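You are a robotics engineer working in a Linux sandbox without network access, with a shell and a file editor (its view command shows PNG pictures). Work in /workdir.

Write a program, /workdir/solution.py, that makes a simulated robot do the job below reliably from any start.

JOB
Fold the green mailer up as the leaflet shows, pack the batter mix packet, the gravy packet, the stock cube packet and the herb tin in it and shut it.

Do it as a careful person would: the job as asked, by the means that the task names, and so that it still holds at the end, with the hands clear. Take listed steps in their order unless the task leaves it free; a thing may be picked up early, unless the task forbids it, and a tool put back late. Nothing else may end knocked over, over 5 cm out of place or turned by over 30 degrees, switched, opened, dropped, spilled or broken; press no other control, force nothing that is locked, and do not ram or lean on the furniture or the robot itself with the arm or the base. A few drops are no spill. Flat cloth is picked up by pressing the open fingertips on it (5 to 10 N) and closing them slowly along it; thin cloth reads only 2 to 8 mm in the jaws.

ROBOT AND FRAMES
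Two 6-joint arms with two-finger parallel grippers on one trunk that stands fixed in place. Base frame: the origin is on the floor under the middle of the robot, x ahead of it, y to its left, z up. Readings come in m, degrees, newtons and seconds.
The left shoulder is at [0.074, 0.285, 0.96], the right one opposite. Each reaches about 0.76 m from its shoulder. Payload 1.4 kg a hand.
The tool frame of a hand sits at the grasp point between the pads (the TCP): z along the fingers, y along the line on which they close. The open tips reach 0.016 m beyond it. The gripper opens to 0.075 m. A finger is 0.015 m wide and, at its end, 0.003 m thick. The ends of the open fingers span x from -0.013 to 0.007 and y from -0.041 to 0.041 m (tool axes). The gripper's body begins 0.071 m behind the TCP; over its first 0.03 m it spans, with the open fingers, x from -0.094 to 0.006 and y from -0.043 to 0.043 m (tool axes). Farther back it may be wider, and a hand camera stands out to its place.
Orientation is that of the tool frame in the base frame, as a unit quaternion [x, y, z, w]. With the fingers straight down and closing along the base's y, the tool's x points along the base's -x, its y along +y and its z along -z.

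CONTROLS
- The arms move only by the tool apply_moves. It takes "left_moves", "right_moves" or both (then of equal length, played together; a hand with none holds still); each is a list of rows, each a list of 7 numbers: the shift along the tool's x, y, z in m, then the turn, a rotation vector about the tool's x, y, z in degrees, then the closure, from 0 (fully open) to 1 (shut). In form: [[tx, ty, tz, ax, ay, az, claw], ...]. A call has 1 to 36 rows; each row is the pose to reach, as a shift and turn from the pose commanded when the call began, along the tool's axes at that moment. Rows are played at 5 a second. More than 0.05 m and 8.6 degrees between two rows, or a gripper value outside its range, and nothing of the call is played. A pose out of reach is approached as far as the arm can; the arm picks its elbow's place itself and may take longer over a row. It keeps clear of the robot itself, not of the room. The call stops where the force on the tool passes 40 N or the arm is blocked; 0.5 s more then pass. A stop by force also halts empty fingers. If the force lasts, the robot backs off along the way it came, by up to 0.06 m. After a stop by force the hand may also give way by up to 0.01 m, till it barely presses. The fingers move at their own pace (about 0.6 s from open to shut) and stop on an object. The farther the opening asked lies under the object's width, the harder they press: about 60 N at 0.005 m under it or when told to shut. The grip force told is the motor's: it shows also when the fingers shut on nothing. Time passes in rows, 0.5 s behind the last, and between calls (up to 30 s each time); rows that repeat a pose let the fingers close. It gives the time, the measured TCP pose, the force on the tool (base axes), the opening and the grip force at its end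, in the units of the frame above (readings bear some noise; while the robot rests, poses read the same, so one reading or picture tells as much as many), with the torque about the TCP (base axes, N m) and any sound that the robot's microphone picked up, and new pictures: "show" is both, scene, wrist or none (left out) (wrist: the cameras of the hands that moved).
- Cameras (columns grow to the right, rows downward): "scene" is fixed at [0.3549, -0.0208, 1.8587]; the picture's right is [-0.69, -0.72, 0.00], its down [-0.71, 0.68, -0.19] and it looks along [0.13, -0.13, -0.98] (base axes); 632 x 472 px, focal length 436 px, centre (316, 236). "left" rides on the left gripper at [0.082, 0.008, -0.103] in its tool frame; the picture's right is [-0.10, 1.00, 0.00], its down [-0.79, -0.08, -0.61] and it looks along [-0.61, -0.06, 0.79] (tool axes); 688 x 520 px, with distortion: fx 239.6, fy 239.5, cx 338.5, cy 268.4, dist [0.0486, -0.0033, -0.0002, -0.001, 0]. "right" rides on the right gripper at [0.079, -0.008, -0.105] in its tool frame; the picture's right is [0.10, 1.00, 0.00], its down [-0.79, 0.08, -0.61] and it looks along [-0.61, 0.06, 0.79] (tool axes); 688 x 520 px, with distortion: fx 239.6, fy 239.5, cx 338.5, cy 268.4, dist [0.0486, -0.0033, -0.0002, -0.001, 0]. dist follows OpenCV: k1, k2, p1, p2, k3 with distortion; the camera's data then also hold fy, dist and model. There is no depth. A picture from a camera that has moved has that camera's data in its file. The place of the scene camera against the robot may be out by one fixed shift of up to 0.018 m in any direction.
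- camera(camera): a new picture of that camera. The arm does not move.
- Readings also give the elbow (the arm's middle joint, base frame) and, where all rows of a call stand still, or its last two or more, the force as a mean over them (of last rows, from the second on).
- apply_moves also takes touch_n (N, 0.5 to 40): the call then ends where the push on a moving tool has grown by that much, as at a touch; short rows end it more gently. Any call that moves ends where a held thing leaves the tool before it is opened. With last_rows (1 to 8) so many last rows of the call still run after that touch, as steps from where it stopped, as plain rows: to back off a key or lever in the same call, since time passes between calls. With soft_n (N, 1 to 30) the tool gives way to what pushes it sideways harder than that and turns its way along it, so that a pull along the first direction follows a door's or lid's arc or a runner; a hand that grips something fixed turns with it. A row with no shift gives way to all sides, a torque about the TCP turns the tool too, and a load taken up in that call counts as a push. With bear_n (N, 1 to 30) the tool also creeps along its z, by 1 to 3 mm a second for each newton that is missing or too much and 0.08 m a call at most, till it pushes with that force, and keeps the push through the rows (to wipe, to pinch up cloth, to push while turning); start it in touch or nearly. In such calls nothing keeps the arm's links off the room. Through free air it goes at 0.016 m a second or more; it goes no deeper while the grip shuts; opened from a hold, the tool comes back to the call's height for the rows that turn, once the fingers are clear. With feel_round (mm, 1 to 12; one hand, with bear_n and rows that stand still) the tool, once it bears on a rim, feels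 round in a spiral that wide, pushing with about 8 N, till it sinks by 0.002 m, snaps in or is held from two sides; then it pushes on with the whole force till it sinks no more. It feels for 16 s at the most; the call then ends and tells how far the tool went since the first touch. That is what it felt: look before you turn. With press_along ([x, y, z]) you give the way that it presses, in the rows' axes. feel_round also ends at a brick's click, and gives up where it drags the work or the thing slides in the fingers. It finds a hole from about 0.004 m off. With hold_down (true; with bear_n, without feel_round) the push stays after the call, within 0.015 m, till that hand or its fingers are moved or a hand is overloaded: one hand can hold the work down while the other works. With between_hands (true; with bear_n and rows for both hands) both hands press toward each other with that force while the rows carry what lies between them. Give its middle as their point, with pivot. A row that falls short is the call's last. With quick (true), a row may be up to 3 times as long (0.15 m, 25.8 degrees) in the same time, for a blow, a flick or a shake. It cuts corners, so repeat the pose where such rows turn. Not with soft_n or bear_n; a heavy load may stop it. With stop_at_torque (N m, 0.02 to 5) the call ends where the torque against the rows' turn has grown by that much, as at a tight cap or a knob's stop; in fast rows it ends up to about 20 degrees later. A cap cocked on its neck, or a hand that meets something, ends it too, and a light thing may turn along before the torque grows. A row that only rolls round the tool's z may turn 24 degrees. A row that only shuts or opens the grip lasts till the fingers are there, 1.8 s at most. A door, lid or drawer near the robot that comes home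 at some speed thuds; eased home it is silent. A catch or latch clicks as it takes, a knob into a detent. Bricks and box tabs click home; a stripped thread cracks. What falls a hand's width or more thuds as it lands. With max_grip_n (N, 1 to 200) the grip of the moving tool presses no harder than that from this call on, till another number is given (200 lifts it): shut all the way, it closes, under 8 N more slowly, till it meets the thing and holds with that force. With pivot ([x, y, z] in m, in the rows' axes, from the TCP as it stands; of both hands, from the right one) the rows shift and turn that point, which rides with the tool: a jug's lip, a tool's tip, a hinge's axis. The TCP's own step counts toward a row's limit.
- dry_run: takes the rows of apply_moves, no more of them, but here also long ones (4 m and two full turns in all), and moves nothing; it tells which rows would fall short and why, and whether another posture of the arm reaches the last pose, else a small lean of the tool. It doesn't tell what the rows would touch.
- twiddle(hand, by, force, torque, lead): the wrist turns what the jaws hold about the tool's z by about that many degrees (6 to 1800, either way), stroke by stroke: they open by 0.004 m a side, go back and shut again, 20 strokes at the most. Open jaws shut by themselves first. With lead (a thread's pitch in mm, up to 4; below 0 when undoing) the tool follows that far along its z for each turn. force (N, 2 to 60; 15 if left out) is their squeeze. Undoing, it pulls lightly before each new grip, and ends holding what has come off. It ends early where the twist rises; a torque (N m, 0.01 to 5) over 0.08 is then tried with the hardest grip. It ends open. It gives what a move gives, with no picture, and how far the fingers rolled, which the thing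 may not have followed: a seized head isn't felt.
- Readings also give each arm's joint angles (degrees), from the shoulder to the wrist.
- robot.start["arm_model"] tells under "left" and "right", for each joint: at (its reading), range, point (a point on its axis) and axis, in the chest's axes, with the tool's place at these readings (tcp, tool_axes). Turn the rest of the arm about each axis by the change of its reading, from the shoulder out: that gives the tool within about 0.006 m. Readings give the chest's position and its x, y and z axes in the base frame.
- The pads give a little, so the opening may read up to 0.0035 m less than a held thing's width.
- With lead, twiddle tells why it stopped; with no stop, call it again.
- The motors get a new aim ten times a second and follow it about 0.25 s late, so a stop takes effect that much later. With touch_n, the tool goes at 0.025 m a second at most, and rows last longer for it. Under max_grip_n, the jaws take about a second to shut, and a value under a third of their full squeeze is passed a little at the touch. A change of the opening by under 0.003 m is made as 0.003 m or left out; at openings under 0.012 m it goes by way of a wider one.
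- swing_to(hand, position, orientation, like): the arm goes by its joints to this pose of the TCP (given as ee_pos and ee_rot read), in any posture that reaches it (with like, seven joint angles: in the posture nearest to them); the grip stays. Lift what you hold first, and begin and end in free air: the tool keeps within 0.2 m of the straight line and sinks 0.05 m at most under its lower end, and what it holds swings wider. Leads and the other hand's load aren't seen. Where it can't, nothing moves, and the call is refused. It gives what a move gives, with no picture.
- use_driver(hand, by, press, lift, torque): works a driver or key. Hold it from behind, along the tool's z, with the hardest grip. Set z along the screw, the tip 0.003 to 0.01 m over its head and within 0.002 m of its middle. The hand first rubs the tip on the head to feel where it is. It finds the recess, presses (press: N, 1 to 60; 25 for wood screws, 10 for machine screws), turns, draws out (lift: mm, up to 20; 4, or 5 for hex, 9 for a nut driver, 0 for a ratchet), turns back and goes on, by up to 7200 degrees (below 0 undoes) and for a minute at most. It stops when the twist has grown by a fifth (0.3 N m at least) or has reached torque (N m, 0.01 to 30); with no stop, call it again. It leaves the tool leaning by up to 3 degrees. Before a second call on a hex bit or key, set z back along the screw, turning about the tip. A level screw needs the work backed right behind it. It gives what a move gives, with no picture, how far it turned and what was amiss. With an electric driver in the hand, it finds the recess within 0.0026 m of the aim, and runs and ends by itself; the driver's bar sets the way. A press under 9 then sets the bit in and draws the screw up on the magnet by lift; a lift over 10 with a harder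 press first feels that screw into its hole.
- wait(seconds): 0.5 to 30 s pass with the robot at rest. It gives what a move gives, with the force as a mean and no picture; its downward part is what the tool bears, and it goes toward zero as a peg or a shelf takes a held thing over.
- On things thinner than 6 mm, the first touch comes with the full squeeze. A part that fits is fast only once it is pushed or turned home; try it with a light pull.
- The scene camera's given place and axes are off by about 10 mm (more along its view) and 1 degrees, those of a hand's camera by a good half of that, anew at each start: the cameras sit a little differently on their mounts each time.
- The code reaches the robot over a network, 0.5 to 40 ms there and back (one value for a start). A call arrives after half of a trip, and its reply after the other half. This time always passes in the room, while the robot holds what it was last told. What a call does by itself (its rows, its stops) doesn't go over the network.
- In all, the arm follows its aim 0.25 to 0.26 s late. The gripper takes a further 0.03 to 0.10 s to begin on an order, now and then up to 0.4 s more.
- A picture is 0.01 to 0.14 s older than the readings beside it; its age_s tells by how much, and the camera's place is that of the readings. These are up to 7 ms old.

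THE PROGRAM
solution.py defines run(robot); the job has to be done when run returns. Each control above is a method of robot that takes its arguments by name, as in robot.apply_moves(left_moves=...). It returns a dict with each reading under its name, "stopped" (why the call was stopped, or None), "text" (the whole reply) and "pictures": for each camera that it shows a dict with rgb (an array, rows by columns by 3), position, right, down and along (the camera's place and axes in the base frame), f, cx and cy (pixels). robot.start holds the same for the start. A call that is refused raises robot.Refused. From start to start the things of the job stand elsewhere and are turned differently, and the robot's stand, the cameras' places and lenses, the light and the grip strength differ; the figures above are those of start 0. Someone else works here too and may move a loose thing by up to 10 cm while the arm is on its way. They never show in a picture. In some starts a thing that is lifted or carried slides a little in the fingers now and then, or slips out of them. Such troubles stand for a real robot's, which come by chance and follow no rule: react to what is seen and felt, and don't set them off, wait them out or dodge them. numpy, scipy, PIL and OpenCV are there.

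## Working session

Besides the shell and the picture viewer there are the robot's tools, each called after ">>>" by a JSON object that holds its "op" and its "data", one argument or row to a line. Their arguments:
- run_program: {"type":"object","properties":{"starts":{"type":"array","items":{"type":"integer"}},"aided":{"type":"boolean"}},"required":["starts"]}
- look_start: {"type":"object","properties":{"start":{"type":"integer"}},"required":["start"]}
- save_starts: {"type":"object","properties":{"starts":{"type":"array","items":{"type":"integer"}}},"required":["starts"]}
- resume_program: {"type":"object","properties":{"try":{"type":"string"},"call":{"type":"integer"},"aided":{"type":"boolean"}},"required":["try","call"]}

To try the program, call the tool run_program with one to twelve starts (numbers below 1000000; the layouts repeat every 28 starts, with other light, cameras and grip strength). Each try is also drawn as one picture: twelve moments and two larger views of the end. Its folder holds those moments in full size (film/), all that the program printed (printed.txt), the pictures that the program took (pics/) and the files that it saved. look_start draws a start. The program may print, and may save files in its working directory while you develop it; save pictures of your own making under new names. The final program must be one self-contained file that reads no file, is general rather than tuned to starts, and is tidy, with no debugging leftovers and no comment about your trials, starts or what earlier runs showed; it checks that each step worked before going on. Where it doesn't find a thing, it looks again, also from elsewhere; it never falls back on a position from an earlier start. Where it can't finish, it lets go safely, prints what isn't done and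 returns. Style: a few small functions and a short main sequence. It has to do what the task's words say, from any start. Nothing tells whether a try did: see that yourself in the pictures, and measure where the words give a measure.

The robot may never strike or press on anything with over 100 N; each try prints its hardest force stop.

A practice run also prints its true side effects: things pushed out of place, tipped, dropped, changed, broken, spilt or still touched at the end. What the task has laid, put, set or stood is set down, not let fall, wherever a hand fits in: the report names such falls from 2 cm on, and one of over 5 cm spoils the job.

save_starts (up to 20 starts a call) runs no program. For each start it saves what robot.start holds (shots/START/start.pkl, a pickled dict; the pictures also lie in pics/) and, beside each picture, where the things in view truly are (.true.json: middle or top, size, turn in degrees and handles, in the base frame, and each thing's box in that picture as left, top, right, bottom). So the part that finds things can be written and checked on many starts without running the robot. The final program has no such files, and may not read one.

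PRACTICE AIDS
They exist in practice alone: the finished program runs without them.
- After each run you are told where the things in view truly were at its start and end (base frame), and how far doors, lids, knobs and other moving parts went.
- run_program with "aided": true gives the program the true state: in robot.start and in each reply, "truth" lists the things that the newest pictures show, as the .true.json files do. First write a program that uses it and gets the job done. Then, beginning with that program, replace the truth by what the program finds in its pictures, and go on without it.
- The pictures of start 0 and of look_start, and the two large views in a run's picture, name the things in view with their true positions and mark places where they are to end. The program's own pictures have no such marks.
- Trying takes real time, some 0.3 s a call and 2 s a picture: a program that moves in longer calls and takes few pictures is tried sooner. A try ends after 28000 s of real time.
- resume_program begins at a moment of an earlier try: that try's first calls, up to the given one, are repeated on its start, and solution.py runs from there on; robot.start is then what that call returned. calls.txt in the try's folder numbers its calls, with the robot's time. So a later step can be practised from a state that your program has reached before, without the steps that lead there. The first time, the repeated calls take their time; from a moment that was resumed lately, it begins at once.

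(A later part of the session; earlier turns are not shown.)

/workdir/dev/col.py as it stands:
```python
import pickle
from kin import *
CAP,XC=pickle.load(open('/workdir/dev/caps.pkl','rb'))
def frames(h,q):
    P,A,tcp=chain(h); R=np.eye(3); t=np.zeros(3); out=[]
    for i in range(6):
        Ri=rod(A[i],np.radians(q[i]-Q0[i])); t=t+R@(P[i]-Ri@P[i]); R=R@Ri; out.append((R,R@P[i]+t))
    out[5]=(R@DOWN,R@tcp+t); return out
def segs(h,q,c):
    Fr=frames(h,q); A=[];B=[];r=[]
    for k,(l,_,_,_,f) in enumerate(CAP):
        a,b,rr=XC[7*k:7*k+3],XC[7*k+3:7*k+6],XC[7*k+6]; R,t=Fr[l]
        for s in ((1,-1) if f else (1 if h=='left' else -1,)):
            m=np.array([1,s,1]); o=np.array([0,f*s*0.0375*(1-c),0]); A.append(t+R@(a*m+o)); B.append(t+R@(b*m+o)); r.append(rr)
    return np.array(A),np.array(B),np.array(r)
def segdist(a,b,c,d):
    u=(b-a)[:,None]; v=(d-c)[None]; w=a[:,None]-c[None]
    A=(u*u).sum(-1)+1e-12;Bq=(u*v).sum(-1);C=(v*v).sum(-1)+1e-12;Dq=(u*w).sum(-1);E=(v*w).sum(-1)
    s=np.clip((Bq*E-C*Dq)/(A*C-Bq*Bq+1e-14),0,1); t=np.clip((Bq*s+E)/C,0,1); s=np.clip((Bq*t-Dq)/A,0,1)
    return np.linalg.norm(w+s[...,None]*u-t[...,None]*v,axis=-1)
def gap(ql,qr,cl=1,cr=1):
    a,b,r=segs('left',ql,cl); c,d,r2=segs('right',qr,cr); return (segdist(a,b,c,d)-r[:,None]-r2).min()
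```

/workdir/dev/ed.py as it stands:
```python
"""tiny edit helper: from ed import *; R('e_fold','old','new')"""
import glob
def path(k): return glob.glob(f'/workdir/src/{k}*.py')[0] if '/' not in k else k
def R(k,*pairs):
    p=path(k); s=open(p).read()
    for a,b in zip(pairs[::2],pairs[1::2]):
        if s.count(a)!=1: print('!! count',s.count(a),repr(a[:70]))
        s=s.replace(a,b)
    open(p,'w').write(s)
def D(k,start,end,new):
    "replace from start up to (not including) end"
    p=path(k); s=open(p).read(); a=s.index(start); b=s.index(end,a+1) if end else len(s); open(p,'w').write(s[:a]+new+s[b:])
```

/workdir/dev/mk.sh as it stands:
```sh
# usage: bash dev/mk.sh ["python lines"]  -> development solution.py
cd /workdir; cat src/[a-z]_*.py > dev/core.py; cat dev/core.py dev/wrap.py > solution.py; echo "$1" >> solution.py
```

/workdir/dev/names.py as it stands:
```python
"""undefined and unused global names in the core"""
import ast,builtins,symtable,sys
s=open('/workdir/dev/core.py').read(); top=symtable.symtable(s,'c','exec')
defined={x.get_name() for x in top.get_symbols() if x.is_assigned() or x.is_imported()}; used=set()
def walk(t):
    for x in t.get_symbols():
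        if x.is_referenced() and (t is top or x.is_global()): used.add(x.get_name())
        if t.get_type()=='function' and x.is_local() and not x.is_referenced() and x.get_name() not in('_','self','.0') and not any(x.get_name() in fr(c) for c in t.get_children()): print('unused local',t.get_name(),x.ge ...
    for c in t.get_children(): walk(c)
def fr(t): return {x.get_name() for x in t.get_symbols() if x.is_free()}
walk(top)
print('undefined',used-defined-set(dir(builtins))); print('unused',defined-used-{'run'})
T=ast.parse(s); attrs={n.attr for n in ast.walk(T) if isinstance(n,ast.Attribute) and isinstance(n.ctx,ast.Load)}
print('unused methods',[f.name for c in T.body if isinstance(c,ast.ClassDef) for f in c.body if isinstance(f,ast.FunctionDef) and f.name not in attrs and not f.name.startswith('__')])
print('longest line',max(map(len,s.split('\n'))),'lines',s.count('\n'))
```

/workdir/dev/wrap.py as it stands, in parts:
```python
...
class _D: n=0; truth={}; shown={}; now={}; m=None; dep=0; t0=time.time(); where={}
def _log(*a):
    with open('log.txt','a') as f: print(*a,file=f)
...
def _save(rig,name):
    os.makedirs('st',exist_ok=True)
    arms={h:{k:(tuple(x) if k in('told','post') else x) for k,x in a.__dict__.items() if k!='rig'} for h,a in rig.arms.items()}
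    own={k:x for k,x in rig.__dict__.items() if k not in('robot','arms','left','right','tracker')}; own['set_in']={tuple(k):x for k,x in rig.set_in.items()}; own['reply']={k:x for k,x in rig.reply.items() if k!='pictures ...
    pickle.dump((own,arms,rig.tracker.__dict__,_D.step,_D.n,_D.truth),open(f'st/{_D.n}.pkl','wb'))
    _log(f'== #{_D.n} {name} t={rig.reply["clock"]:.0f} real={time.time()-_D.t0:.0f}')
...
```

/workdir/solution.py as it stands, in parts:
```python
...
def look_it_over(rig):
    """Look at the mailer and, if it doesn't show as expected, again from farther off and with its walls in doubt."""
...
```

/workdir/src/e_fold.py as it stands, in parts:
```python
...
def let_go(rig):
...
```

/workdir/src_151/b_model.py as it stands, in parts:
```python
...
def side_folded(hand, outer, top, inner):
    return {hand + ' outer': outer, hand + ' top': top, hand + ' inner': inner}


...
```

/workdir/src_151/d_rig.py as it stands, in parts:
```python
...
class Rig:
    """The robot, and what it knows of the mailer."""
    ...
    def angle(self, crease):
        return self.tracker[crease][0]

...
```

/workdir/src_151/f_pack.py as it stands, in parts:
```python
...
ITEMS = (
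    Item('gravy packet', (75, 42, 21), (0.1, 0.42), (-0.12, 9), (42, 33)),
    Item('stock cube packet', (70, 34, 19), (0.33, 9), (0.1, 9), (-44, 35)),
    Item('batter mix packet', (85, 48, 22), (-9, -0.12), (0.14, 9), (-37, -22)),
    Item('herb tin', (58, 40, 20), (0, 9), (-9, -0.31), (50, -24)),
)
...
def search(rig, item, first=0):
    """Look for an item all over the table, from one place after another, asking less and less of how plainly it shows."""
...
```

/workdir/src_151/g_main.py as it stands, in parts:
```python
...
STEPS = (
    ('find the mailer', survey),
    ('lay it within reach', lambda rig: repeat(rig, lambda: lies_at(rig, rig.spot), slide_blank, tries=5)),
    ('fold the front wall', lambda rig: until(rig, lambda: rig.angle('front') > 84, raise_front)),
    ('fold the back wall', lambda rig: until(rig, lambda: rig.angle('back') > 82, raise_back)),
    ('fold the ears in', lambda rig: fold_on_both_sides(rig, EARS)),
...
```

```bash
cd /workdir; python3 -c "
from PIL import Image
d='runs/151_start217/pics/'
ims=[Image.open(d+n).convert('RGB').resize((688,520)) for n in ('396_scene.png','397_right.png','430_scene.png','431_right.png')]
o=Image.new('RGB',(1376,1040))
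for i,m in enumerate(ims): o.paste(m,((i%2)*688,(i//2)*520))
o.save('view/s217.png')"; cat src/c_track.py
```

```text
# ---------------------------------------------------------------- pictures

Lens = namedtuple('Lens', 'eye axes')
Edges = namedtuple('Edges', 'panel points across open')


def greenness(rgb):
    """Two maps. The first is above 0.06 on the mailer's faces alone; the second dips most on its brown cut edges."""
    red, green, blue = cv2.split(cv2.GaussianBlur(rgb.astype(np.float32), (0, 0), 0.7))
    return [green - np.maximum(red, 0.88 * blue), 0.7 * (green - red)] / (green + red + 20)


def twists(points, axes):
    """The motions (shift of the base frame's origin, turn) made by a degree about each axis."""
    return np.radians(np.c_[np.cross(points, axes), axes])


def pose_twists(place, axes):
    return np.r_[np.c_[axes.T, np.zeros((3, 3))], twists(np.tile(place, (3, 1)), axes.T)]


def read_pose(reply, hand):
    return vec(*reply[hand + '_ee_pos']) * 1000, Rotation.from_quat(reply[hand + '_ee_rot']).as_matrix()


def read_joints(reply, hand):
    return joints_for(hand, *read_pose(reply, hand))


class View:
    """A picture with the readings that go with it."""

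    def __init__(self, camera, picture, reply):
        self.camera, self.rgb = camera, picture['rgb']
        self.green, self.tint = greenness(self.rgb)
        self.focal = vec(picture['f'], picture.get('fy', picture['f']))
        self.centre = vec(picture['cx'], picture['cy'])
        self.distortion = vec(*picture.get('dist', np.zeros(5)))
        axes = Rotation.from_matrix(vec(picture['right'], picture['down'], picture['along']).T).as_matrix()
        self.given = Lens(vec(*picture['position']) * 1000, axes)
        self.joints = {hand: read_joints(reply, hand) for hand in SIDE}
        self.gaps = {hand: reply[hand + '_finger_gap'] * 1000 for hand in SIDE}

    def pixels(self, lens, points):
        local = (points - lens.eye) @ lens.axes
        flat = local[..., :2] / np.maximum(local[..., 2:], 1)
        k1, k2, p1, p2, _ = self.distortion
        square = np.minimum(np.sum(flat ** 2, axis=-1, keepdims=True), 6)
        bent = flat * (1 + k1 * square + k2 * square ** 2 + 2 * np.clip(flat, -3, 3) @ [[p2], [p1]]) + square * [p2, p1]
        return bent * self.focal + self.centre

    def shows(self, lens, balls, points):
        """Which of the points lie in the picture, and not behind an arm."""
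        pixels, sight = self.pixels(lens, points), unit(points - lens.eye)
        middles, radii = balls
        along = np.clip(sight @ (middles - lens.eye).T, 0, np.linalg.norm(points - lens.eye, axis=1)[:, None])
        clear = np.linalg.norm(lens.eye + along[..., None] * sight[:, None] - middles, axis=2) > radii
        inside = (pixels > 4) & (pixels < vec(*self.green.shape[::-1]) - 4)
        return inside.all(axis=1) & clear.all(axis=1) & (sight @ lens.axes[:, 2] > 0.3)

    def green_within(self, lens, outlines):
        """For each of several sets of outlines, by how many pixels the green within them outweighs the wood."""
        evidence = cv2.resize(np.float32(self.green > 0.07) - (self.green < -0.04), None, None, 0.25, 0.25, cv2.INTER_AREA)
        scores = []
        for polygons in zip(*(np.int32(np.clip(self.pixels(lens, outline), -9999, 9999) / 4) for outline in outlines)):
            covered = np.zeros_like(evidence)
            for polygon in polygons:
                cv2.fillConvexPoly(covered, polygon, 1)
            scores.append(np.vdot(covered, evidence))
        return 16 * vec(*scores)

    def edges(self, lens, shape, balls, chosen=slice(None)):
        """The points of the rim at which green should end in this picture.

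        `across` is a step of about a pixel off the card; `open` marks those with no card behind.
        """
        panel, flat, outward, cut = (part[chosen] for part in RIM)
        rots = shape.rots[panel]
        points = np.einsum('nij,nj->ni', rots, flat) + shape.shifts[panel]
        outward, normal = np.einsum('nij,nj->ni', rots, outward), rots[:, :, 2]
        normal = normal * np.sign(np.sum(normal * (lens.eye - points), axis=1, keepdims=True))
        points = points + normal * CARD / 2
        reach = np.linalg.norm(points - lens.eye, axis=1)
        sight = (points - lens.eye) / reach[:, None]
        across = unit(np.cross(sight, np.cross(normal, outward)))
        across *= np.sign(np.sum(across * outward, axis=1, keepdims=True))
        pixel = reach / self.focal[0]
        cut_width = -CARD * np.sum(across * normal, axis=1) / pixel
        across *= pixel[:, None]
        is_open = np.isinf(shape.first_hit(lens.eye, points + across * (3 + 4 / pixel[:, None])))
        seen = self.shows(lens, balls, points) & (is_open | (cut & (cut_width > 1.2)))
        seen &= (1 - shape.first_hit(lens.eye, points)) * reach < 1
        seen &= np.isfinite(shape.first_hit(lens.eye, points - across * (2 + 1 / pixel[:, None])))
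        points = points + ~cut[:, None] * outward * CARD / 2
        return Edges(panel[seen], points[seen], across[seen], is_open[seen])

    def edge_strength(self, lens, edges, radius):
        """Steps across each edge, and how plainly green ends at each of them."""
        start = self.pixels(lens, edges.points)
        step = self.pixels(lens, edges.points + edges.across) - start
        steps = np.arange(-radius - 6, radius + 6.01, 0.5)
        line = start[:, None] + steps[:, None] * step[:, None]
        aside = step[:, None, ::-1] * [1.5, -1.5]
        lines = np.moveaxis([line - aside, line, line + aside], -1, 0)[::-1]
        green, tint = (map_coordinates(picture, lines, order=1, mode='nearest').mean(axis=0)
                       for picture in (self.green, self.tint))
        at = np.arange(12, len(steps) - 12)
        onto_room = (np.minimum(green[:, at + 2], green[:, at + 4]) < 0.07) & (green[:, at + 11] < 0.06)
        onto_cut = np.minimum(tint[:, at + 2], tint[:, at + 4]) < 0.7 * tint[:, at - 5]
        fall = np.where(edges.open[:, None], onto_room * (green[:, at - 2] - green[:, at + 2]),
                        onto_cut * (tint[:, at - 2] - tint[:, at + 2]))
        return steps[at], np.maximum(fall, 0) * (green[:, at - 5] > 0.06)


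# ---------------------------------------------------------------- fitting the model to pictures

ARM_DOUBTS = {
    'offset': vec(1.2, 3, 3, 3.5, 1.5, 1.5),            # of each joint's reading
    'sag': vec(1e-3, 0.12, 0.12, 0.5, 0.5, 0.5),        # degrees for each N m of the arm's weight
    'local': vec(0.15, 0.2, 0.2, 0.3, 0.3, 0.3),        # what holds only near the posture last seen
    'mount': vec(2.5, 2.5, 2.5, 0.5, 0.5, 0.5),         # of the hand's camera, in the tool's axes
}
LOCAL_RANGE = 60.0
GOOD_FIT, FAIR_FIT = 0.55, 0.42


def likely_folds(crease):
    if crease == 'lid':
        return [{'lid': lid, 'tuck': tuck} for lid in range(-10, 91, 4) for tuck in (50, 70, 90)]
    if 'outer' not in crease:
        return [{crease: angle} for angle in range(-50, 120, 4)]
    curls = [(outer, *curl) for outer in range(0, 70, 4) for curl in ((0, 0), (26, 0), (55, 3), (55, 50))] + [(90, 80, 99)]
    return [side_folded(crease.split()[0], *angles) for angles in curls]


class Tracker:
    """A Kalman filter over the mailer's place and creases and the errors of the cameras and arms."""

    def __init__(self):
        doubts = {'place': vec(30, 30, 10), 'scene': vec(14, 14, 20, 1, 1, 1)}
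        doubts.update({name: vec(0.3) for name in CREASES})
        doubts.update({f'{hand} {name}': doubt for hand in SIDE for name, doubt in ARM_DOUBTS.items()})
        ends = np.cumsum([len(doubt) for doubt in doubts.values()])
        self.part = {name: slice(end - len(doubt), end) for (name, doubt), end in zip(doubts.items(), ends)}
        self.state = np.zeros(ends[-1])
        self.cover = np.diag(np.concatenate(list(doubts.values())) ** 2)
        self.seen_at, self.locked = {hand: np.zeros(6) for hand in SIDE}, set()

    def __getitem__(self, name):
        return self.state[self.part[name]]

    def assume(self, name, value, doubt):
        part = self.part[name]
        self.state[part] = value
        self.cover[part, :] = self.cover[:, part] = 0
        self.loosen(name, doubt)

    def lock(self, angles):
        self.locked.update(angles)
        for crease, angle in angles.items():
            self.assume(crease, angle, 0.2)

    def loosen(self, name, doubt):
        part = self.part[name]
        self.cover[part, part] += np.diag(np.atleast_1d(doubt) ** 2)

    def angles(self):
        return {name: self[name][0] for name in CREASES}

    def frame(self):
        x, y, yaw = self['place']
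        return vec(x, y, TABLE), yaw

    def shape(self, changes=()):
        return Shape({**self.angles(), **dict(changes)}, *self.frame())

    def nearness(self, hand, joints):
        return np.exp(-np.linalg.norm(joints - self.seen_at[hand]) / LOCAL_RANGE)

    def joint_errors(self, hand, joints):
        return (self[hand + ' offset'] + self[hand + ' sag'] * weight_torques(hand, joints)
                + self[hand + ' local'] * self.nearness(hand, joints))

    def lens(self, view):
        """The camera's true pose, and how it moves with each number of the state."""
        motions = np.zeros((len(self.state), 6))
        hand = view.camera
        if hand == 'scene':
            error = self['scene']
            lens = Lens(view.given.eye + view.given.axes @ error[:3], view.given.axes @ turn(error[3:]))
            motions[self.part['scene']] = pose_twists(*lens)
            return lens, motions
        joints, error = view.joints[hand], self[hand + ' mount']
        read, true = posture(hand, joints), posture(hand, joints + self.joint_errors(hand, joints))
        lens = Lens(true.tcp + true.rot @ (read.rot.T @ (view.given.eye - read.tcp) + error[:3]),
                    true.rot @ turn(error[3:]) @ read.rot.T @ view.given.axes)
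        by_joint = twists(true.points, true.axes)
        motions[self.part[hand + ' offset']] = motions[self.part[hand + ' local']] = by_joint
        motions[self.part[hand + ' sag']] = by_joint * weight_torques(hand, joints)[:, None]
        motions[self.part[hand + ' mount']] = pose_twists(lens.eye, true.rot)
        return lens, motions

    def balls(self, view):
        """What the arms hide from this camera."""
        middles, radii = [], []
        for hand, joints in view.joints.items():
            balls = arm_balls(hand, joints + self.joint_errors(hand, joints), view.gaps[hand])
            keep = slice(-3 if hand == view.camera else None)
            middles.append(balls[0][keep])
            radii.append(balls[1][keep] + (1 if hand == view.camera else 6))
        return np.concatenate(middles), np.concatenate(radii)

    def take_in(self, view):
        """Forget as much of an arm's local error as it has moved since its last picture."""
        hand = view.camera
        if hand in SIDE:
            kept = 0.9 * self.nearness(hand, view.joints[hand])
            part = self.part[hand + ' local']
            self.state[part] *= kept
            self.cover[part, :] *= kept
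            self.cover[:, part] *= kept
            self.loosen(hand + ' local', ARM_DOUBTS['local'] * np.sqrt(1 - kept ** 2))
            self.seen_at[hand] = view.joints[hand]

    def measure(self, view, shape, widest):
        """For each edge that was found: how far off it is, how that changes with the state, and its noise."""
        lens, camera_motions = self.lens(view)
        edges = view.edges(lens, shape, self.balls(view))
        pixel = np.linalg.norm(edges.across, axis=1)
        pull = edges.across / pixel[:, None] ** 2
        wrench = np.c_[pull, np.cross(edges.points, pull)]
        slopes = -wrench @ camera_motions.T
        slopes[:, self.part['place']] = wrench @ pose_twists(self.frame()[0], np.eye(3))[[0, 1, 5]].T
        creases = slice(self.part[CREASES[0]].start, self.part[CREASES[-1]].stop)
        slopes[:, creases] = wrench @ twists(*map(np.array, zip(*shape.hinges))).T * MOVED_BY[edges.panel]
        noise = np.hypot(0.4, 0.7 / pixel)
        radius = np.minimum(3 * np.sqrt(np.sum(slopes @ self.cover * slopes, axis=1)), widest) + 2.5 * noise
        steps, strength = view.edge_strength(lens, edges, int(radius.max(initial=1)) + 2)
        nearby = np.clip(1 - (steps / radius[:, None]) ** 2, 0, 1)
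        best = np.argmax((np.minimum(strength, 0.06) + 0.1 * strength) * nearby, axis=1)
        peak = strength ** 2 * (abs(steps - steps[best, None]) <= 2)
        found = (strength * (nearby > 0)).max(axis=1, initial=0) > 0.035
        off = peak @ steps / (peak.sum(axis=1) + 1e-12)
        return off[found], slopes[found], noise[found], len(found)

    def refine(self, views):
        """Fit the state to the views. Gives how many edges then agree, and how many should."""
        prior, information = self.state.copy(), np.linalg.inv(self.cover)
        for widest in (45, 45, 32, 22, 14, 9, 5, 3, 1.5, 1):
            shape = self.shape()
            *parts, expected = zip(*(self.measure(view, shape, widest) for view in views))
            off, slopes, noise = map(np.concatenate, parts)
            change = np.zeros(len(prior))
            for spread in (widest, widest / 3, widest / 6):
                rest = off - slopes @ change
                scale = np.hypot(noise, spread / 2)
                weights = 1 / (8 * scale ** 2 * (1 + (rest / (1.5 * scale)) ** 2))
                total = information + slopes.T * weights @ slopes
                change = np.linalg.solve(total, slopes.T * weights @ off + information @ (prior - self.state))
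            self.state = self.state + change
        self.cover = np.linalg.inv(total)
        return int(np.sum(abs(off - slopes @ change) < 2 * noise + 0.5)), sum(expected)

    def agreement(self, views, crease, folds):
        """Score each way to fold what hangs on a crease: by the green it covers, and by edges that only it explains."""
        chosen = MOVED_BY[RIM.panel, CREASES.index(crease)]
        shapes = [*map(self.shape, folds)]
        scores, outlines = np.zeros(len(folds)), [*map(np.array, zip(*(shape.outlines() for shape in shapes)))]
        for view in views:
            lens, balls = self.lens(view)[0], self.balls(view)
            pixel = np.linalg.norm(self.frame()[0] - lens.eye) / view.focal[0]
            scores += view.green_within(lens, outlines) * (pixel / 20) ** 2
            others = np.concatenate([view.edges(lens, shape, balls, ~chosen).points for shape in shapes[::len(shapes) // 3]])
            for k, shape in enumerate(shapes):
                edges = view.edges(lens, shape, balls, chosen)
                steps, strength = view.edge_strength(lens, edges, 7)
                slack = 1.2 + 2.5 / np.linalg.norm(edges.across, axis=1, keepdims=True)
                hits = np.minimum(strength / 0.05, 1) * np.clip(1.5 - abs(steps) / slack, 0, 1)
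                its_own = np.all(cdist(view.pixels(lens, edges.points), view.pixels(lens, others)) > 1.5 * slack, axis=1)
                scores[k] += np.sum(hits.max(axis=1, initial=0)[its_own] - 0.4)
        return scores

    def locate(self, views, reach, turned_by):
        """Try the mailer all round its last place, and take the pose that covers the most green and the least wood."""
        def best_near(origin, yaw, reach, count):
            steps = np.linspace(-reach, reach, count)
            spots = origin + vec(*((x, y, 0) for x in steps for y in steps))
            scores = sum(view.green_within(self.lens(view)[0], [spots[:, None] + outline @ rz(-yaw) for outline in outlines])
                         / np.sqrt(np.sum(view.green > 0.07) + 16) for view in views)
            return scores.max(), yaw, tuple(spots[np.argmax(scores)])

        outlines, (origin, yaw) = Shape(self.angles()).outlines(), self.frame()
        rough = sorted(best_near(origin, yaw + turned, reach, 15) for turned in range(-turned_by, turned_by + 1, 12))
        _, yaw, spot = max(best_near(spot, yaw + turned, reach / 8, 9) for _, yaw, spot in rough[-6:] for turned in range(-6, 7, 3))
        self.assume('place', [*spot[:2], yaw], vec(20, 20, 5))

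    def settle(self, views, unsure):
        """Refine, and do so again where another angle of an unsure crease suits the pictures better."""
        state, cover = self.state.copy(), self.cover.copy()
        agreeing, expected = self.refine(views)
        for crease in unsure:
            folds = [{}, *likely_folds(crease)]
            scores = self.agreement(views, crease, folds)
            best = folds[np.argmax(scores)]
            if scores.max() > scores[0] + 3 and any(abs(angle - self[name]) > 5 for name, angle in best.items()):
                for name, angle in best.items():
                    state[self.part[name]] = angle
                self.state, self.cover = state.copy(), cover.copy()
                agreeing, expected = self.refine(views)
        return (agreeing + 10) / (expected + 10)

    def update(self, views, unsure, touched):
        """Take in new pictures. Tells whether the model fits them."""
        self.loosen('place', vec(12, 12, 5) if touched else vec(0.5, 0.5, 0.2))
        for crease in set(CREASES) - self.locked:
            self.loosen(crease, 8 if crease in unsure else 3 if touched and abs(self[crease][0]) > 5 else 0.5)
        for view in views:
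            self.take_in(view)
        before = self.state.copy(), self.cover.copy()
        fits = [(self.settle(views, unsure), self.state, self.cover)]
        if fits[0][0] < GOOD_FIT:
            self.state, self.cover = (part.copy() for part in before)
            if views[0].camera != 'scene':
                return False
            self.locate(views, 170, 60)
            fits.append((self.settle(views, unsure), self.state, self.cover))
        share, self.state, self.cover = max((FAIR_FIT, *before), *fits, key=lambda fit: fit[0])
        return share > FAIR_FIT
```

View /workdir/view/s217.png

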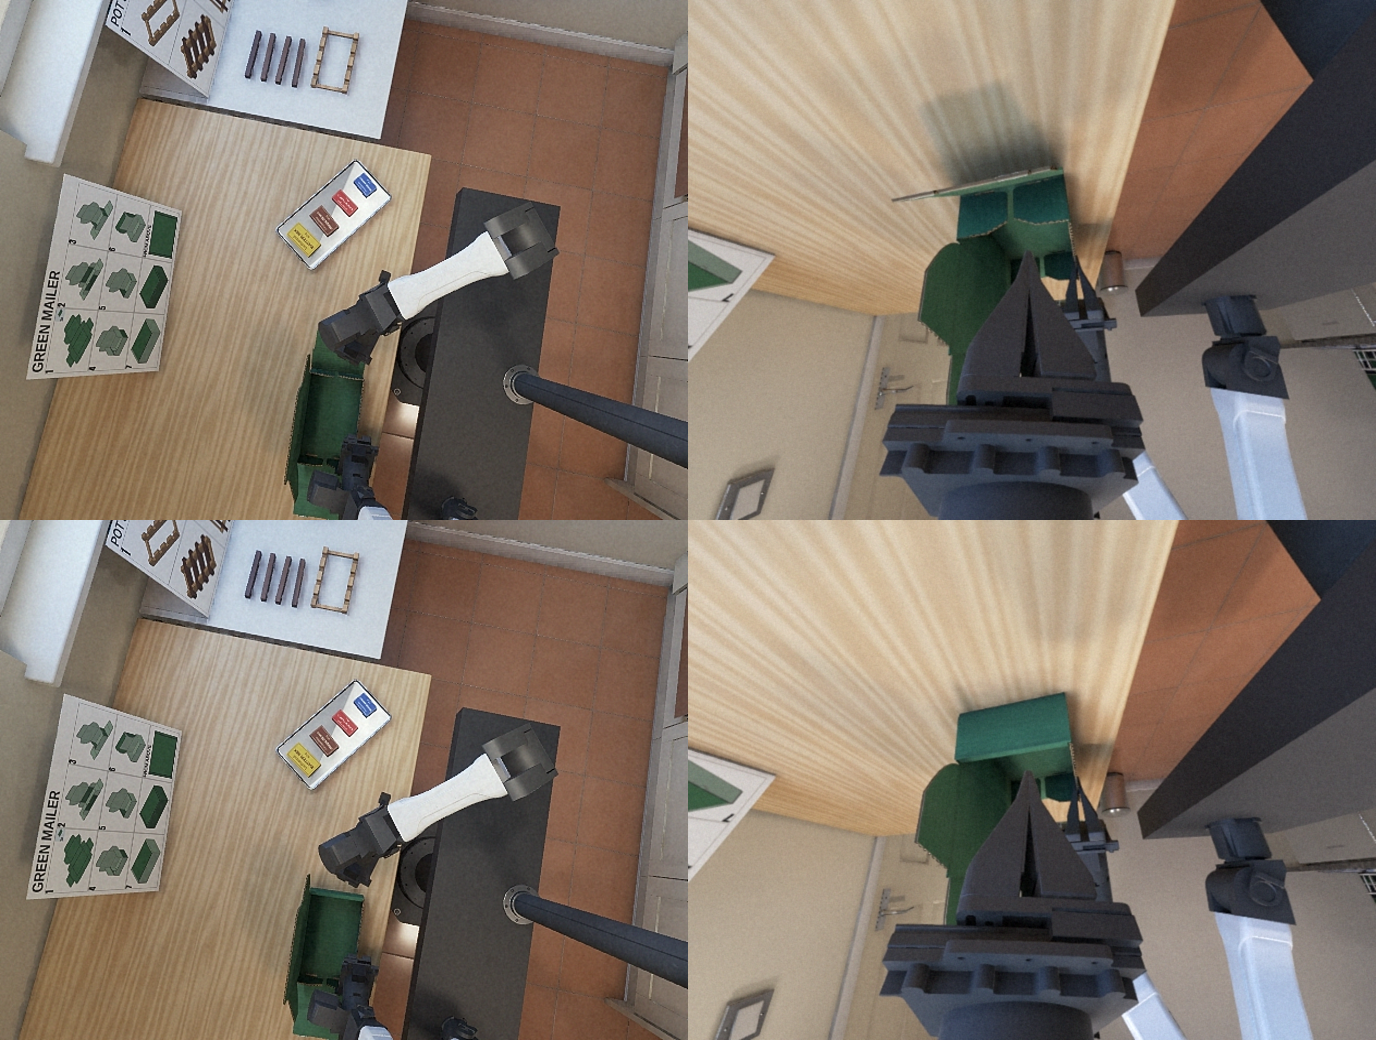

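```bash
cd /workdir; cat > dev/outer.py <<'EOF'
import re,glob,collections
home=collections.Counter(); odd=[]
for f in sorted(glob.glob('/workdir/runs/1[0-5]*/log.txt')):
    run=f.split('/')[3]
    if int(run[:3])<109: continue
    after=None; true={}
    for l in open(f):
        for k,v in re.findall(r' ([RL][OTI])=(-?\d+)',l): true[k]=int(v)
        m=re.search(r'withdraw<(fold_side|press_side_home) ([rl])',l)
        if m: after=side
        m=re.search(r'== #\d+ fold_side (\w)',l)
        if m: side=m[1].upper()
        if after and re.search(r'LOOK s',l):
            est={k:(int(a),int(b)) for k,a,b in re.findall(r' ([RL][OTI])~(-?\d+)/(-?\d+)',l) if k[0]==after}
            o=est.get(after+'O')
            if o and o[1]>=88: home[after,o[0]]+=1
            if not o or o[1]<88 or o[0]<86: odd.append((run,l.split()[0],est,{k:v for k,v in true.items() if k[0]==after}))
            after=None
print(sorted(home.items()))
for o in odd: print(*o)
EOF
python3 dev/outer.py | cut -c1-600; cat dev/relook.py | head -40; ls runs/151_start217; cat runs/151_start217/pics/431_right.json
```

```text
[(('L', 88), 6), (('L', 89), 6), (('L', 90), 6), (('L', 92), 3), (('R', 85), 1), (('R', 88), 3), (('R', 89), 21), (('R', 90), 1), (('R', 92), 1)]
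115_start0 #478 {'RO': (45, 50)} {'RO': 50, 'RT': 27, 'RI': 58}
115_start0 #531 {'RO': (44, 46)} {'RO': 46, 'RT': 20, 'RI': 52}
115_start7 #497 {'RO': (45, 52)} {'RO': 52, 'RT': 32, 'RI': 71}
115_start7 #516 {'RO': (35, 45)} {'RO': 45, 'RT': 23, 'RI': 60}
115_start7 #536 {'RO': (35, 44)} {'RO': 44, 'RT': 22, 'RI': 57}
117_start7 #497 {'RO': (47, 52)} {'RO': 52, 'RT': 33, 'RI': 71}
127_start66 #489 {'RO': (44, 44)} {'RO': 44, 'RT': 49, 'RI': 46}
127_start66 #507 {'RO': (43, 43)} {'RO': 43, 'RT': 45, 'RI': 54}
128_start61 #393 {'RO': (85, 90)} {'RO': 89, 'RT': 80, 'RI': 98}
131_start79 #419 {'RO': (53, 52)} {'RO': 52, 'RT': 52, 'RI': 64}
131_start79 #483 {'RO': (51, 52)} {'RO': 52, 'RT': 38, 'RI': 73}
131_start84 #397 {'RO': (52, 52)} {'RO': 52, 'RT': 53, 'RI': 63}
144_start205 #390 {'RO': (46, 49)} {'RO': 49, 'RT': 18, 'RI': 1}
144_start205 #447 {'RO': (46, 50)} {'RO': 50, 'RT': 30, 'RI': 1}
150_start205 #383 {'RO': (46, 49)} {'RO': 49, 'RT': 17, 'RI': 4}
150_start205 #440 {'RO': (46, 50)} {'RO': 50, 'RT': 28, 'RI': 3}
"re-run saved full looks: relook.py RUNGLOB"
from vis import *
for d in sorted(glob.glob('/workdir/runs/'+sys.argv[1])):
    for n in sorted(int(os.path.basename(p)[:-4]) for p in glob.glob(d+'/v/*.pkl')):
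        views,T,unsure,touched,A,truth=load(os.path.basename(d),n)
        if not unsure or (len(sys.argv)>2 and not re.search(sys.argv[2],' '.join(unsure))): continue
        t=time.time(); T.update(views,unsure,touched)
        print(d[-11:],n,' '.join(f"{AB[k]}~{T[k][0]:.0f}/{A.get(k,999):.0f}"+('!!' if abs(T[k][0]-A.get(k,999))>8 else '') for k in unsure),f'{time.time()-t:.1f}s')
calls.txt
film
film.png
pics
printed.txt
solution.py
{"position": [0.3158, -0.1463, 0.952], "right": [-0.978, 0.207, 0.0225], "down": [0.0914, 0.3299, 0.9395], "along": [0.1871, 0.9211, -0.3416], "f": 239.6, "cx": 338.5, "cy": 268.4, "fy": 239.5, "dist": [0.0486, -0.0033, -0.0002, -0.001, 0], "model": "radial", "age_s": 0.042}
```

```bash
cd /workdir; cat > dev/e152.py <<'EOF'
from ed import *
R('e','''def roll_side(rig, arm):
''','''def is_doubled(arm):
    return sum(map(arm.rig.angle, side_folded(arm.hand, 0, 0, 0))) > 220


def roll_side(rig, arm):
''',
'''    if rig.angle(arm.hand + ' outer') > 82:
        return press_side_home''','''    if is_doubled(arm):
        return press_side_home''',
'''def side_is_home(rig, hand):
    return rig.angle(hand + ' outer') > 82 and rig.clicks[hand] >= 2


''','',
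'''def fold_side_walls(rig):
''','''def fold_side_walls(rig):
    """A side is home when it stays doubled and both its tabs have clicked."""
''',
'lambda: side_is_home(rig, arm.hand)','lambda: is_doubled(arm) and rig.clicks[arm.hand] >= 2')
R('f','''    for item in [*sorted(ITEMS, key=remoteness), *ITEMS]:
''','''    for item in [*sorted((item for item in ITEMS if item not in rig.set_in), key=remoteness), *ITEMS]:
''')
R('g','''def run(robot):
    rig = Rig(robot)
    for number, (_, step) in enumerate(STEPS):
        try:
            step(rig)
        except (Unfinished, Stopped, robot.Refused) as trouble:
            print(f'Gave up ({trouble}). Not done:', '; '.join(name for name, _ in STEPS[number:]))
            let_go(rig)
            return
''','''def succeeds(rig, *steps):
    """Take steps, and let go of everything if one of them fails."""
    try:
        for step in steps:
            step(rig)
    except (Unfinished, Stopped, rig.robot.Refused) as trouble:
        print('Letting go:', trouble)
        let_go(rig)
        return False
    return True


def run(robot):
    rig = Rig(robot)
    for number, (_, step) in enumerate(STEPS):
        if not succeeds(rig, step) and not succeeds(rig, look_it_over, step):
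            print('Not done:', '; '.join(name for name, _ in STEPS[number:]))
            return
''')
EOF
cd dev; python3 e152.py; cd ..; python3 dev/names.py | tail -4; grep -n "side_is_home" dev/wrap.py; sed -n '/^def run/,$p' dev/wrap.py
```

```text
undefined set()
unused {'bound', 'name'}
unused methods []
longest line 132 lines 2027
def run(robot):
    rig=Rig(_Robot(robot)); first=_load(rig,RESUME) if RESUME else 0
    try:
        for _D.step in range(first,len(STEPS)):
            if _D.step in SKIP: continue
            if _D.step>first: _save(rig,'STEP '+STEPS[_D.step][0])
            STEPS[_D.step][1](rig)
        _save(rig,'END')
    except _Halt: pass
    except Exception as e: _log('EXC',repr(e),[(x.name,x.lineno) for x in traceback.extract_tb(e.__traceback__) if not x.name.startswith(('_','until'))][-4:])
    print(open('log.txt').read().strip().split('\n')[-1][:200])
_find,_fit,_packed=find,fit_top,is_packed
def is_packed(rig,item):
    r=_packed(rig,item); x,m=_D.truth.get(item.name),_D.truth.get('green mailer'); t=f'PACK #{_D.n} {item.name[:5]} {r}'
    if x and m: t+=f" true({_f(rz(-m['yaw'])@(vec(*x['centre'])-m['centre'])*1000)} y{(x['yaw']-m['yaw']+90)%180-90:.0f} t{x['tilt']})"
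    if item in rig.set_in: _log(t)
    return r
def fit_top(*a): r=_fit(*a); _D.sc.append(r.score); return r
def find(rig,view,item,plane,reach):
    _D.sc=[]; top=_find(rig,view,item,plane,reach)
    t=f'#{_D.n} FIND {view.camera[0]} {item.name[:5]} '+'/'.join(f'{x:.2f}' for x in _D.sc); x=_D.truth.get(item.name)
    if top:
        yaw=atan(top.rot[1,0],top.rot[0,0]); t+=f' at({_f(top.place)} {yaw:.0f})'
        if x: t+=f" err({_f(rig.to_base(top.place)[:2]-1000*vec(*x['centre'][:2]))} {(yaw+rig.tracker.frame()[1]-x['yaw']+90)%180-90:.0f})"
    os.makedirs('f',exist_ok=True); cv2.imwrite(f'f/{_D.n}_{item.name[:4]}.png',view.rgb[...,::-1])
    pickle.dump(({k:(tuple(x) if k=='given' else x) for k,x in view.__dict__.items() if k not in('green','tint','rgb')},tuple(rig.lens(view)),tuple(plane),reach),open(f'f/{_D.n}_{item.name[:4]}.pkl','wb'))
    _log(t); return top
RESUME=STOP=None; VERBOSE=(); SKIP=()
def mark(*names):
    "checkpoints before these functions"
    for n in names:
        def _w(*a,_f0=globals()[n],_n=n):
            _save(a[0] if isinstance(a[0],Rig) else a[0].rig,'before '+_n)
            if STOP and re.search(STOP,'before '+_n): raise _Halt
            return _f0(*a)
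        globals()[n]=_w
def snap(rig,name,cams=('scene','left','right')):
    "pictures for the developer alone"
    t={}
    for c in cams:
        im=rig.robot.camera(camera=c)['pictures'][c]['rgb']; t.update(_D.now); cv2.imwrite(f'snap_{name}_{c}.png',(im if c=='scene' else im[::-1,::-1])[...,::-1])
    _log('SNAP',name,' '.join(f"{_AB[k]}={t[n]['now']}" for k,n in _TRUE.items() if n in t))
def peek(rig,*names):
    "true angles for the developer alone"
    t={}
    for c in('scene','left','right'):
        if all(_TRUE[k] in t for k in names): break
        rig.robot.camera(camera=c); t.update(_D.now)
    _log('      PEEK',' '.join(f"{_AB[k]}={t[_TRUE[k]]['now']}" for k in names if _TRUE[k] in t))
```

View /workdir/view/open_151.png

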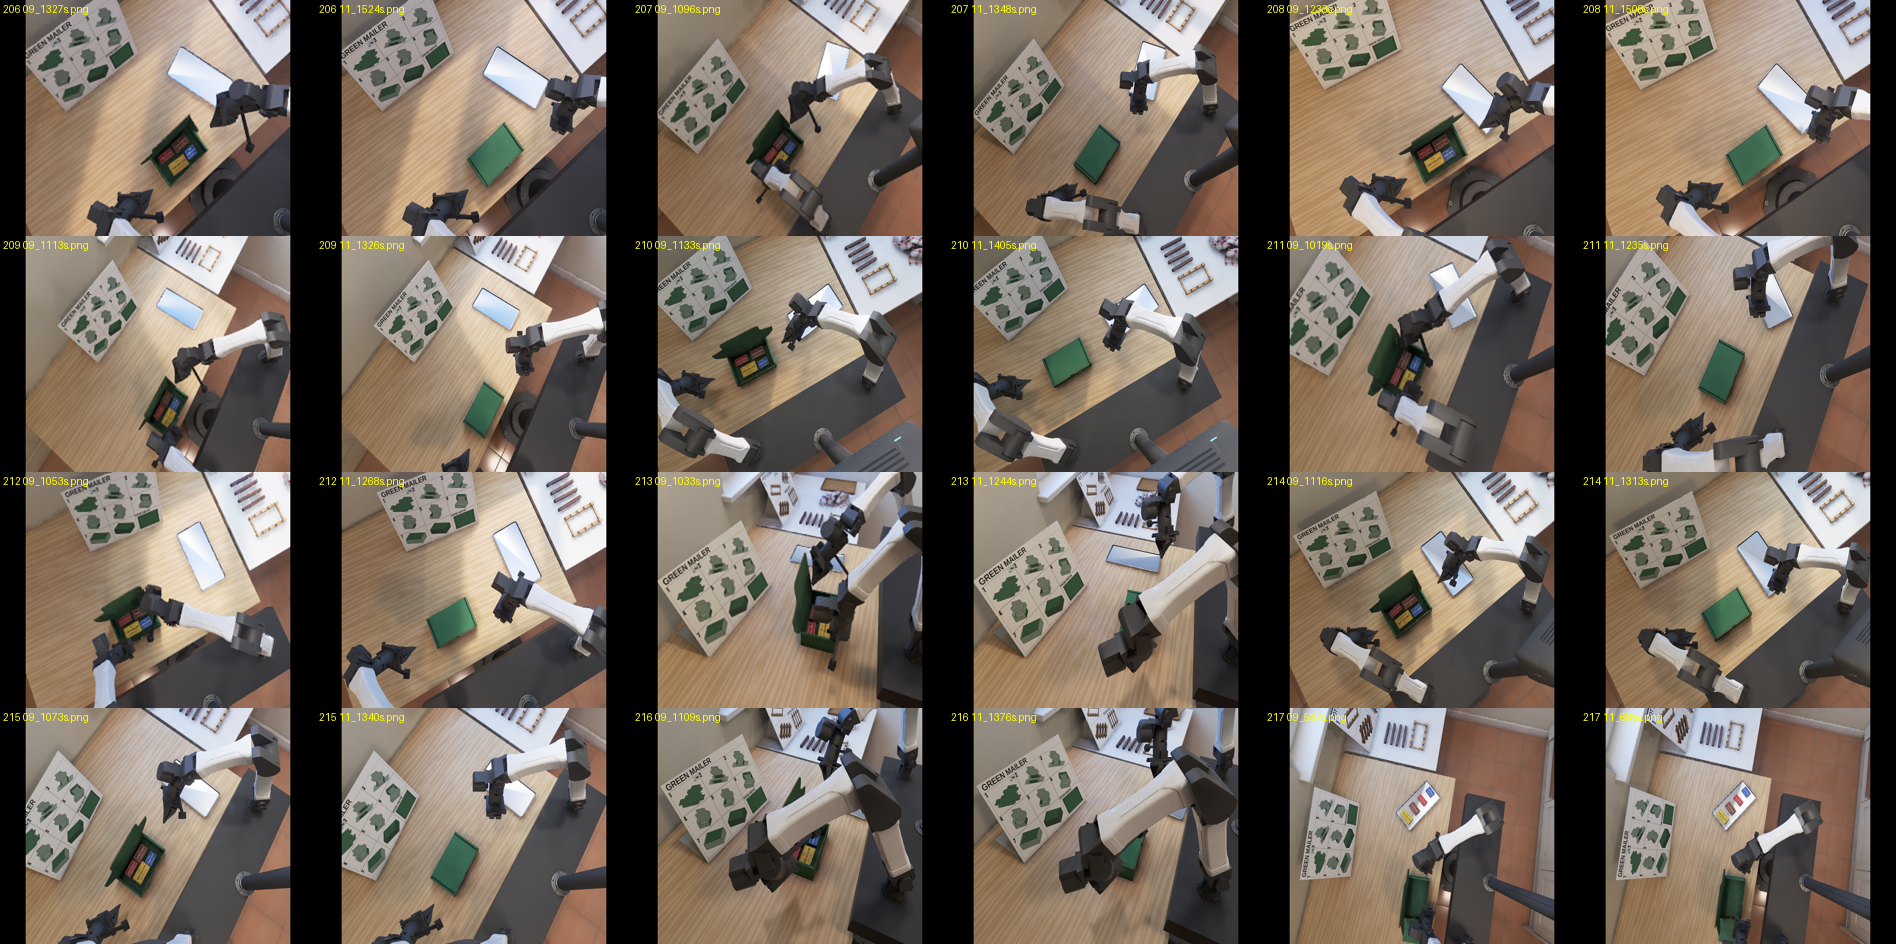

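```bash
cd /workdir; python3 - <<'EOF'
s=open('dev/wrap.py').read()
s=s.replace("""            STEPS[_D.step][1](rig)
        _save(rig,'END')""","""            if not succeeds(rig,STEPS[_D.step][1]):
                _log('   !#%d STEP AGAIN'%_D.n); look_it_over(rig); STEPS[_D.step][1](rig)
        _save(rig,'END')""")
open('dev/wrap.py','w').write(s)
EOF
cp -r src src_152; bash dev/mk.sh ""; python3 -c "import ast;ast.parse(open('solution.py').read())"; grep -c "STEP AGAIN" solution.py
```

```text
1
```

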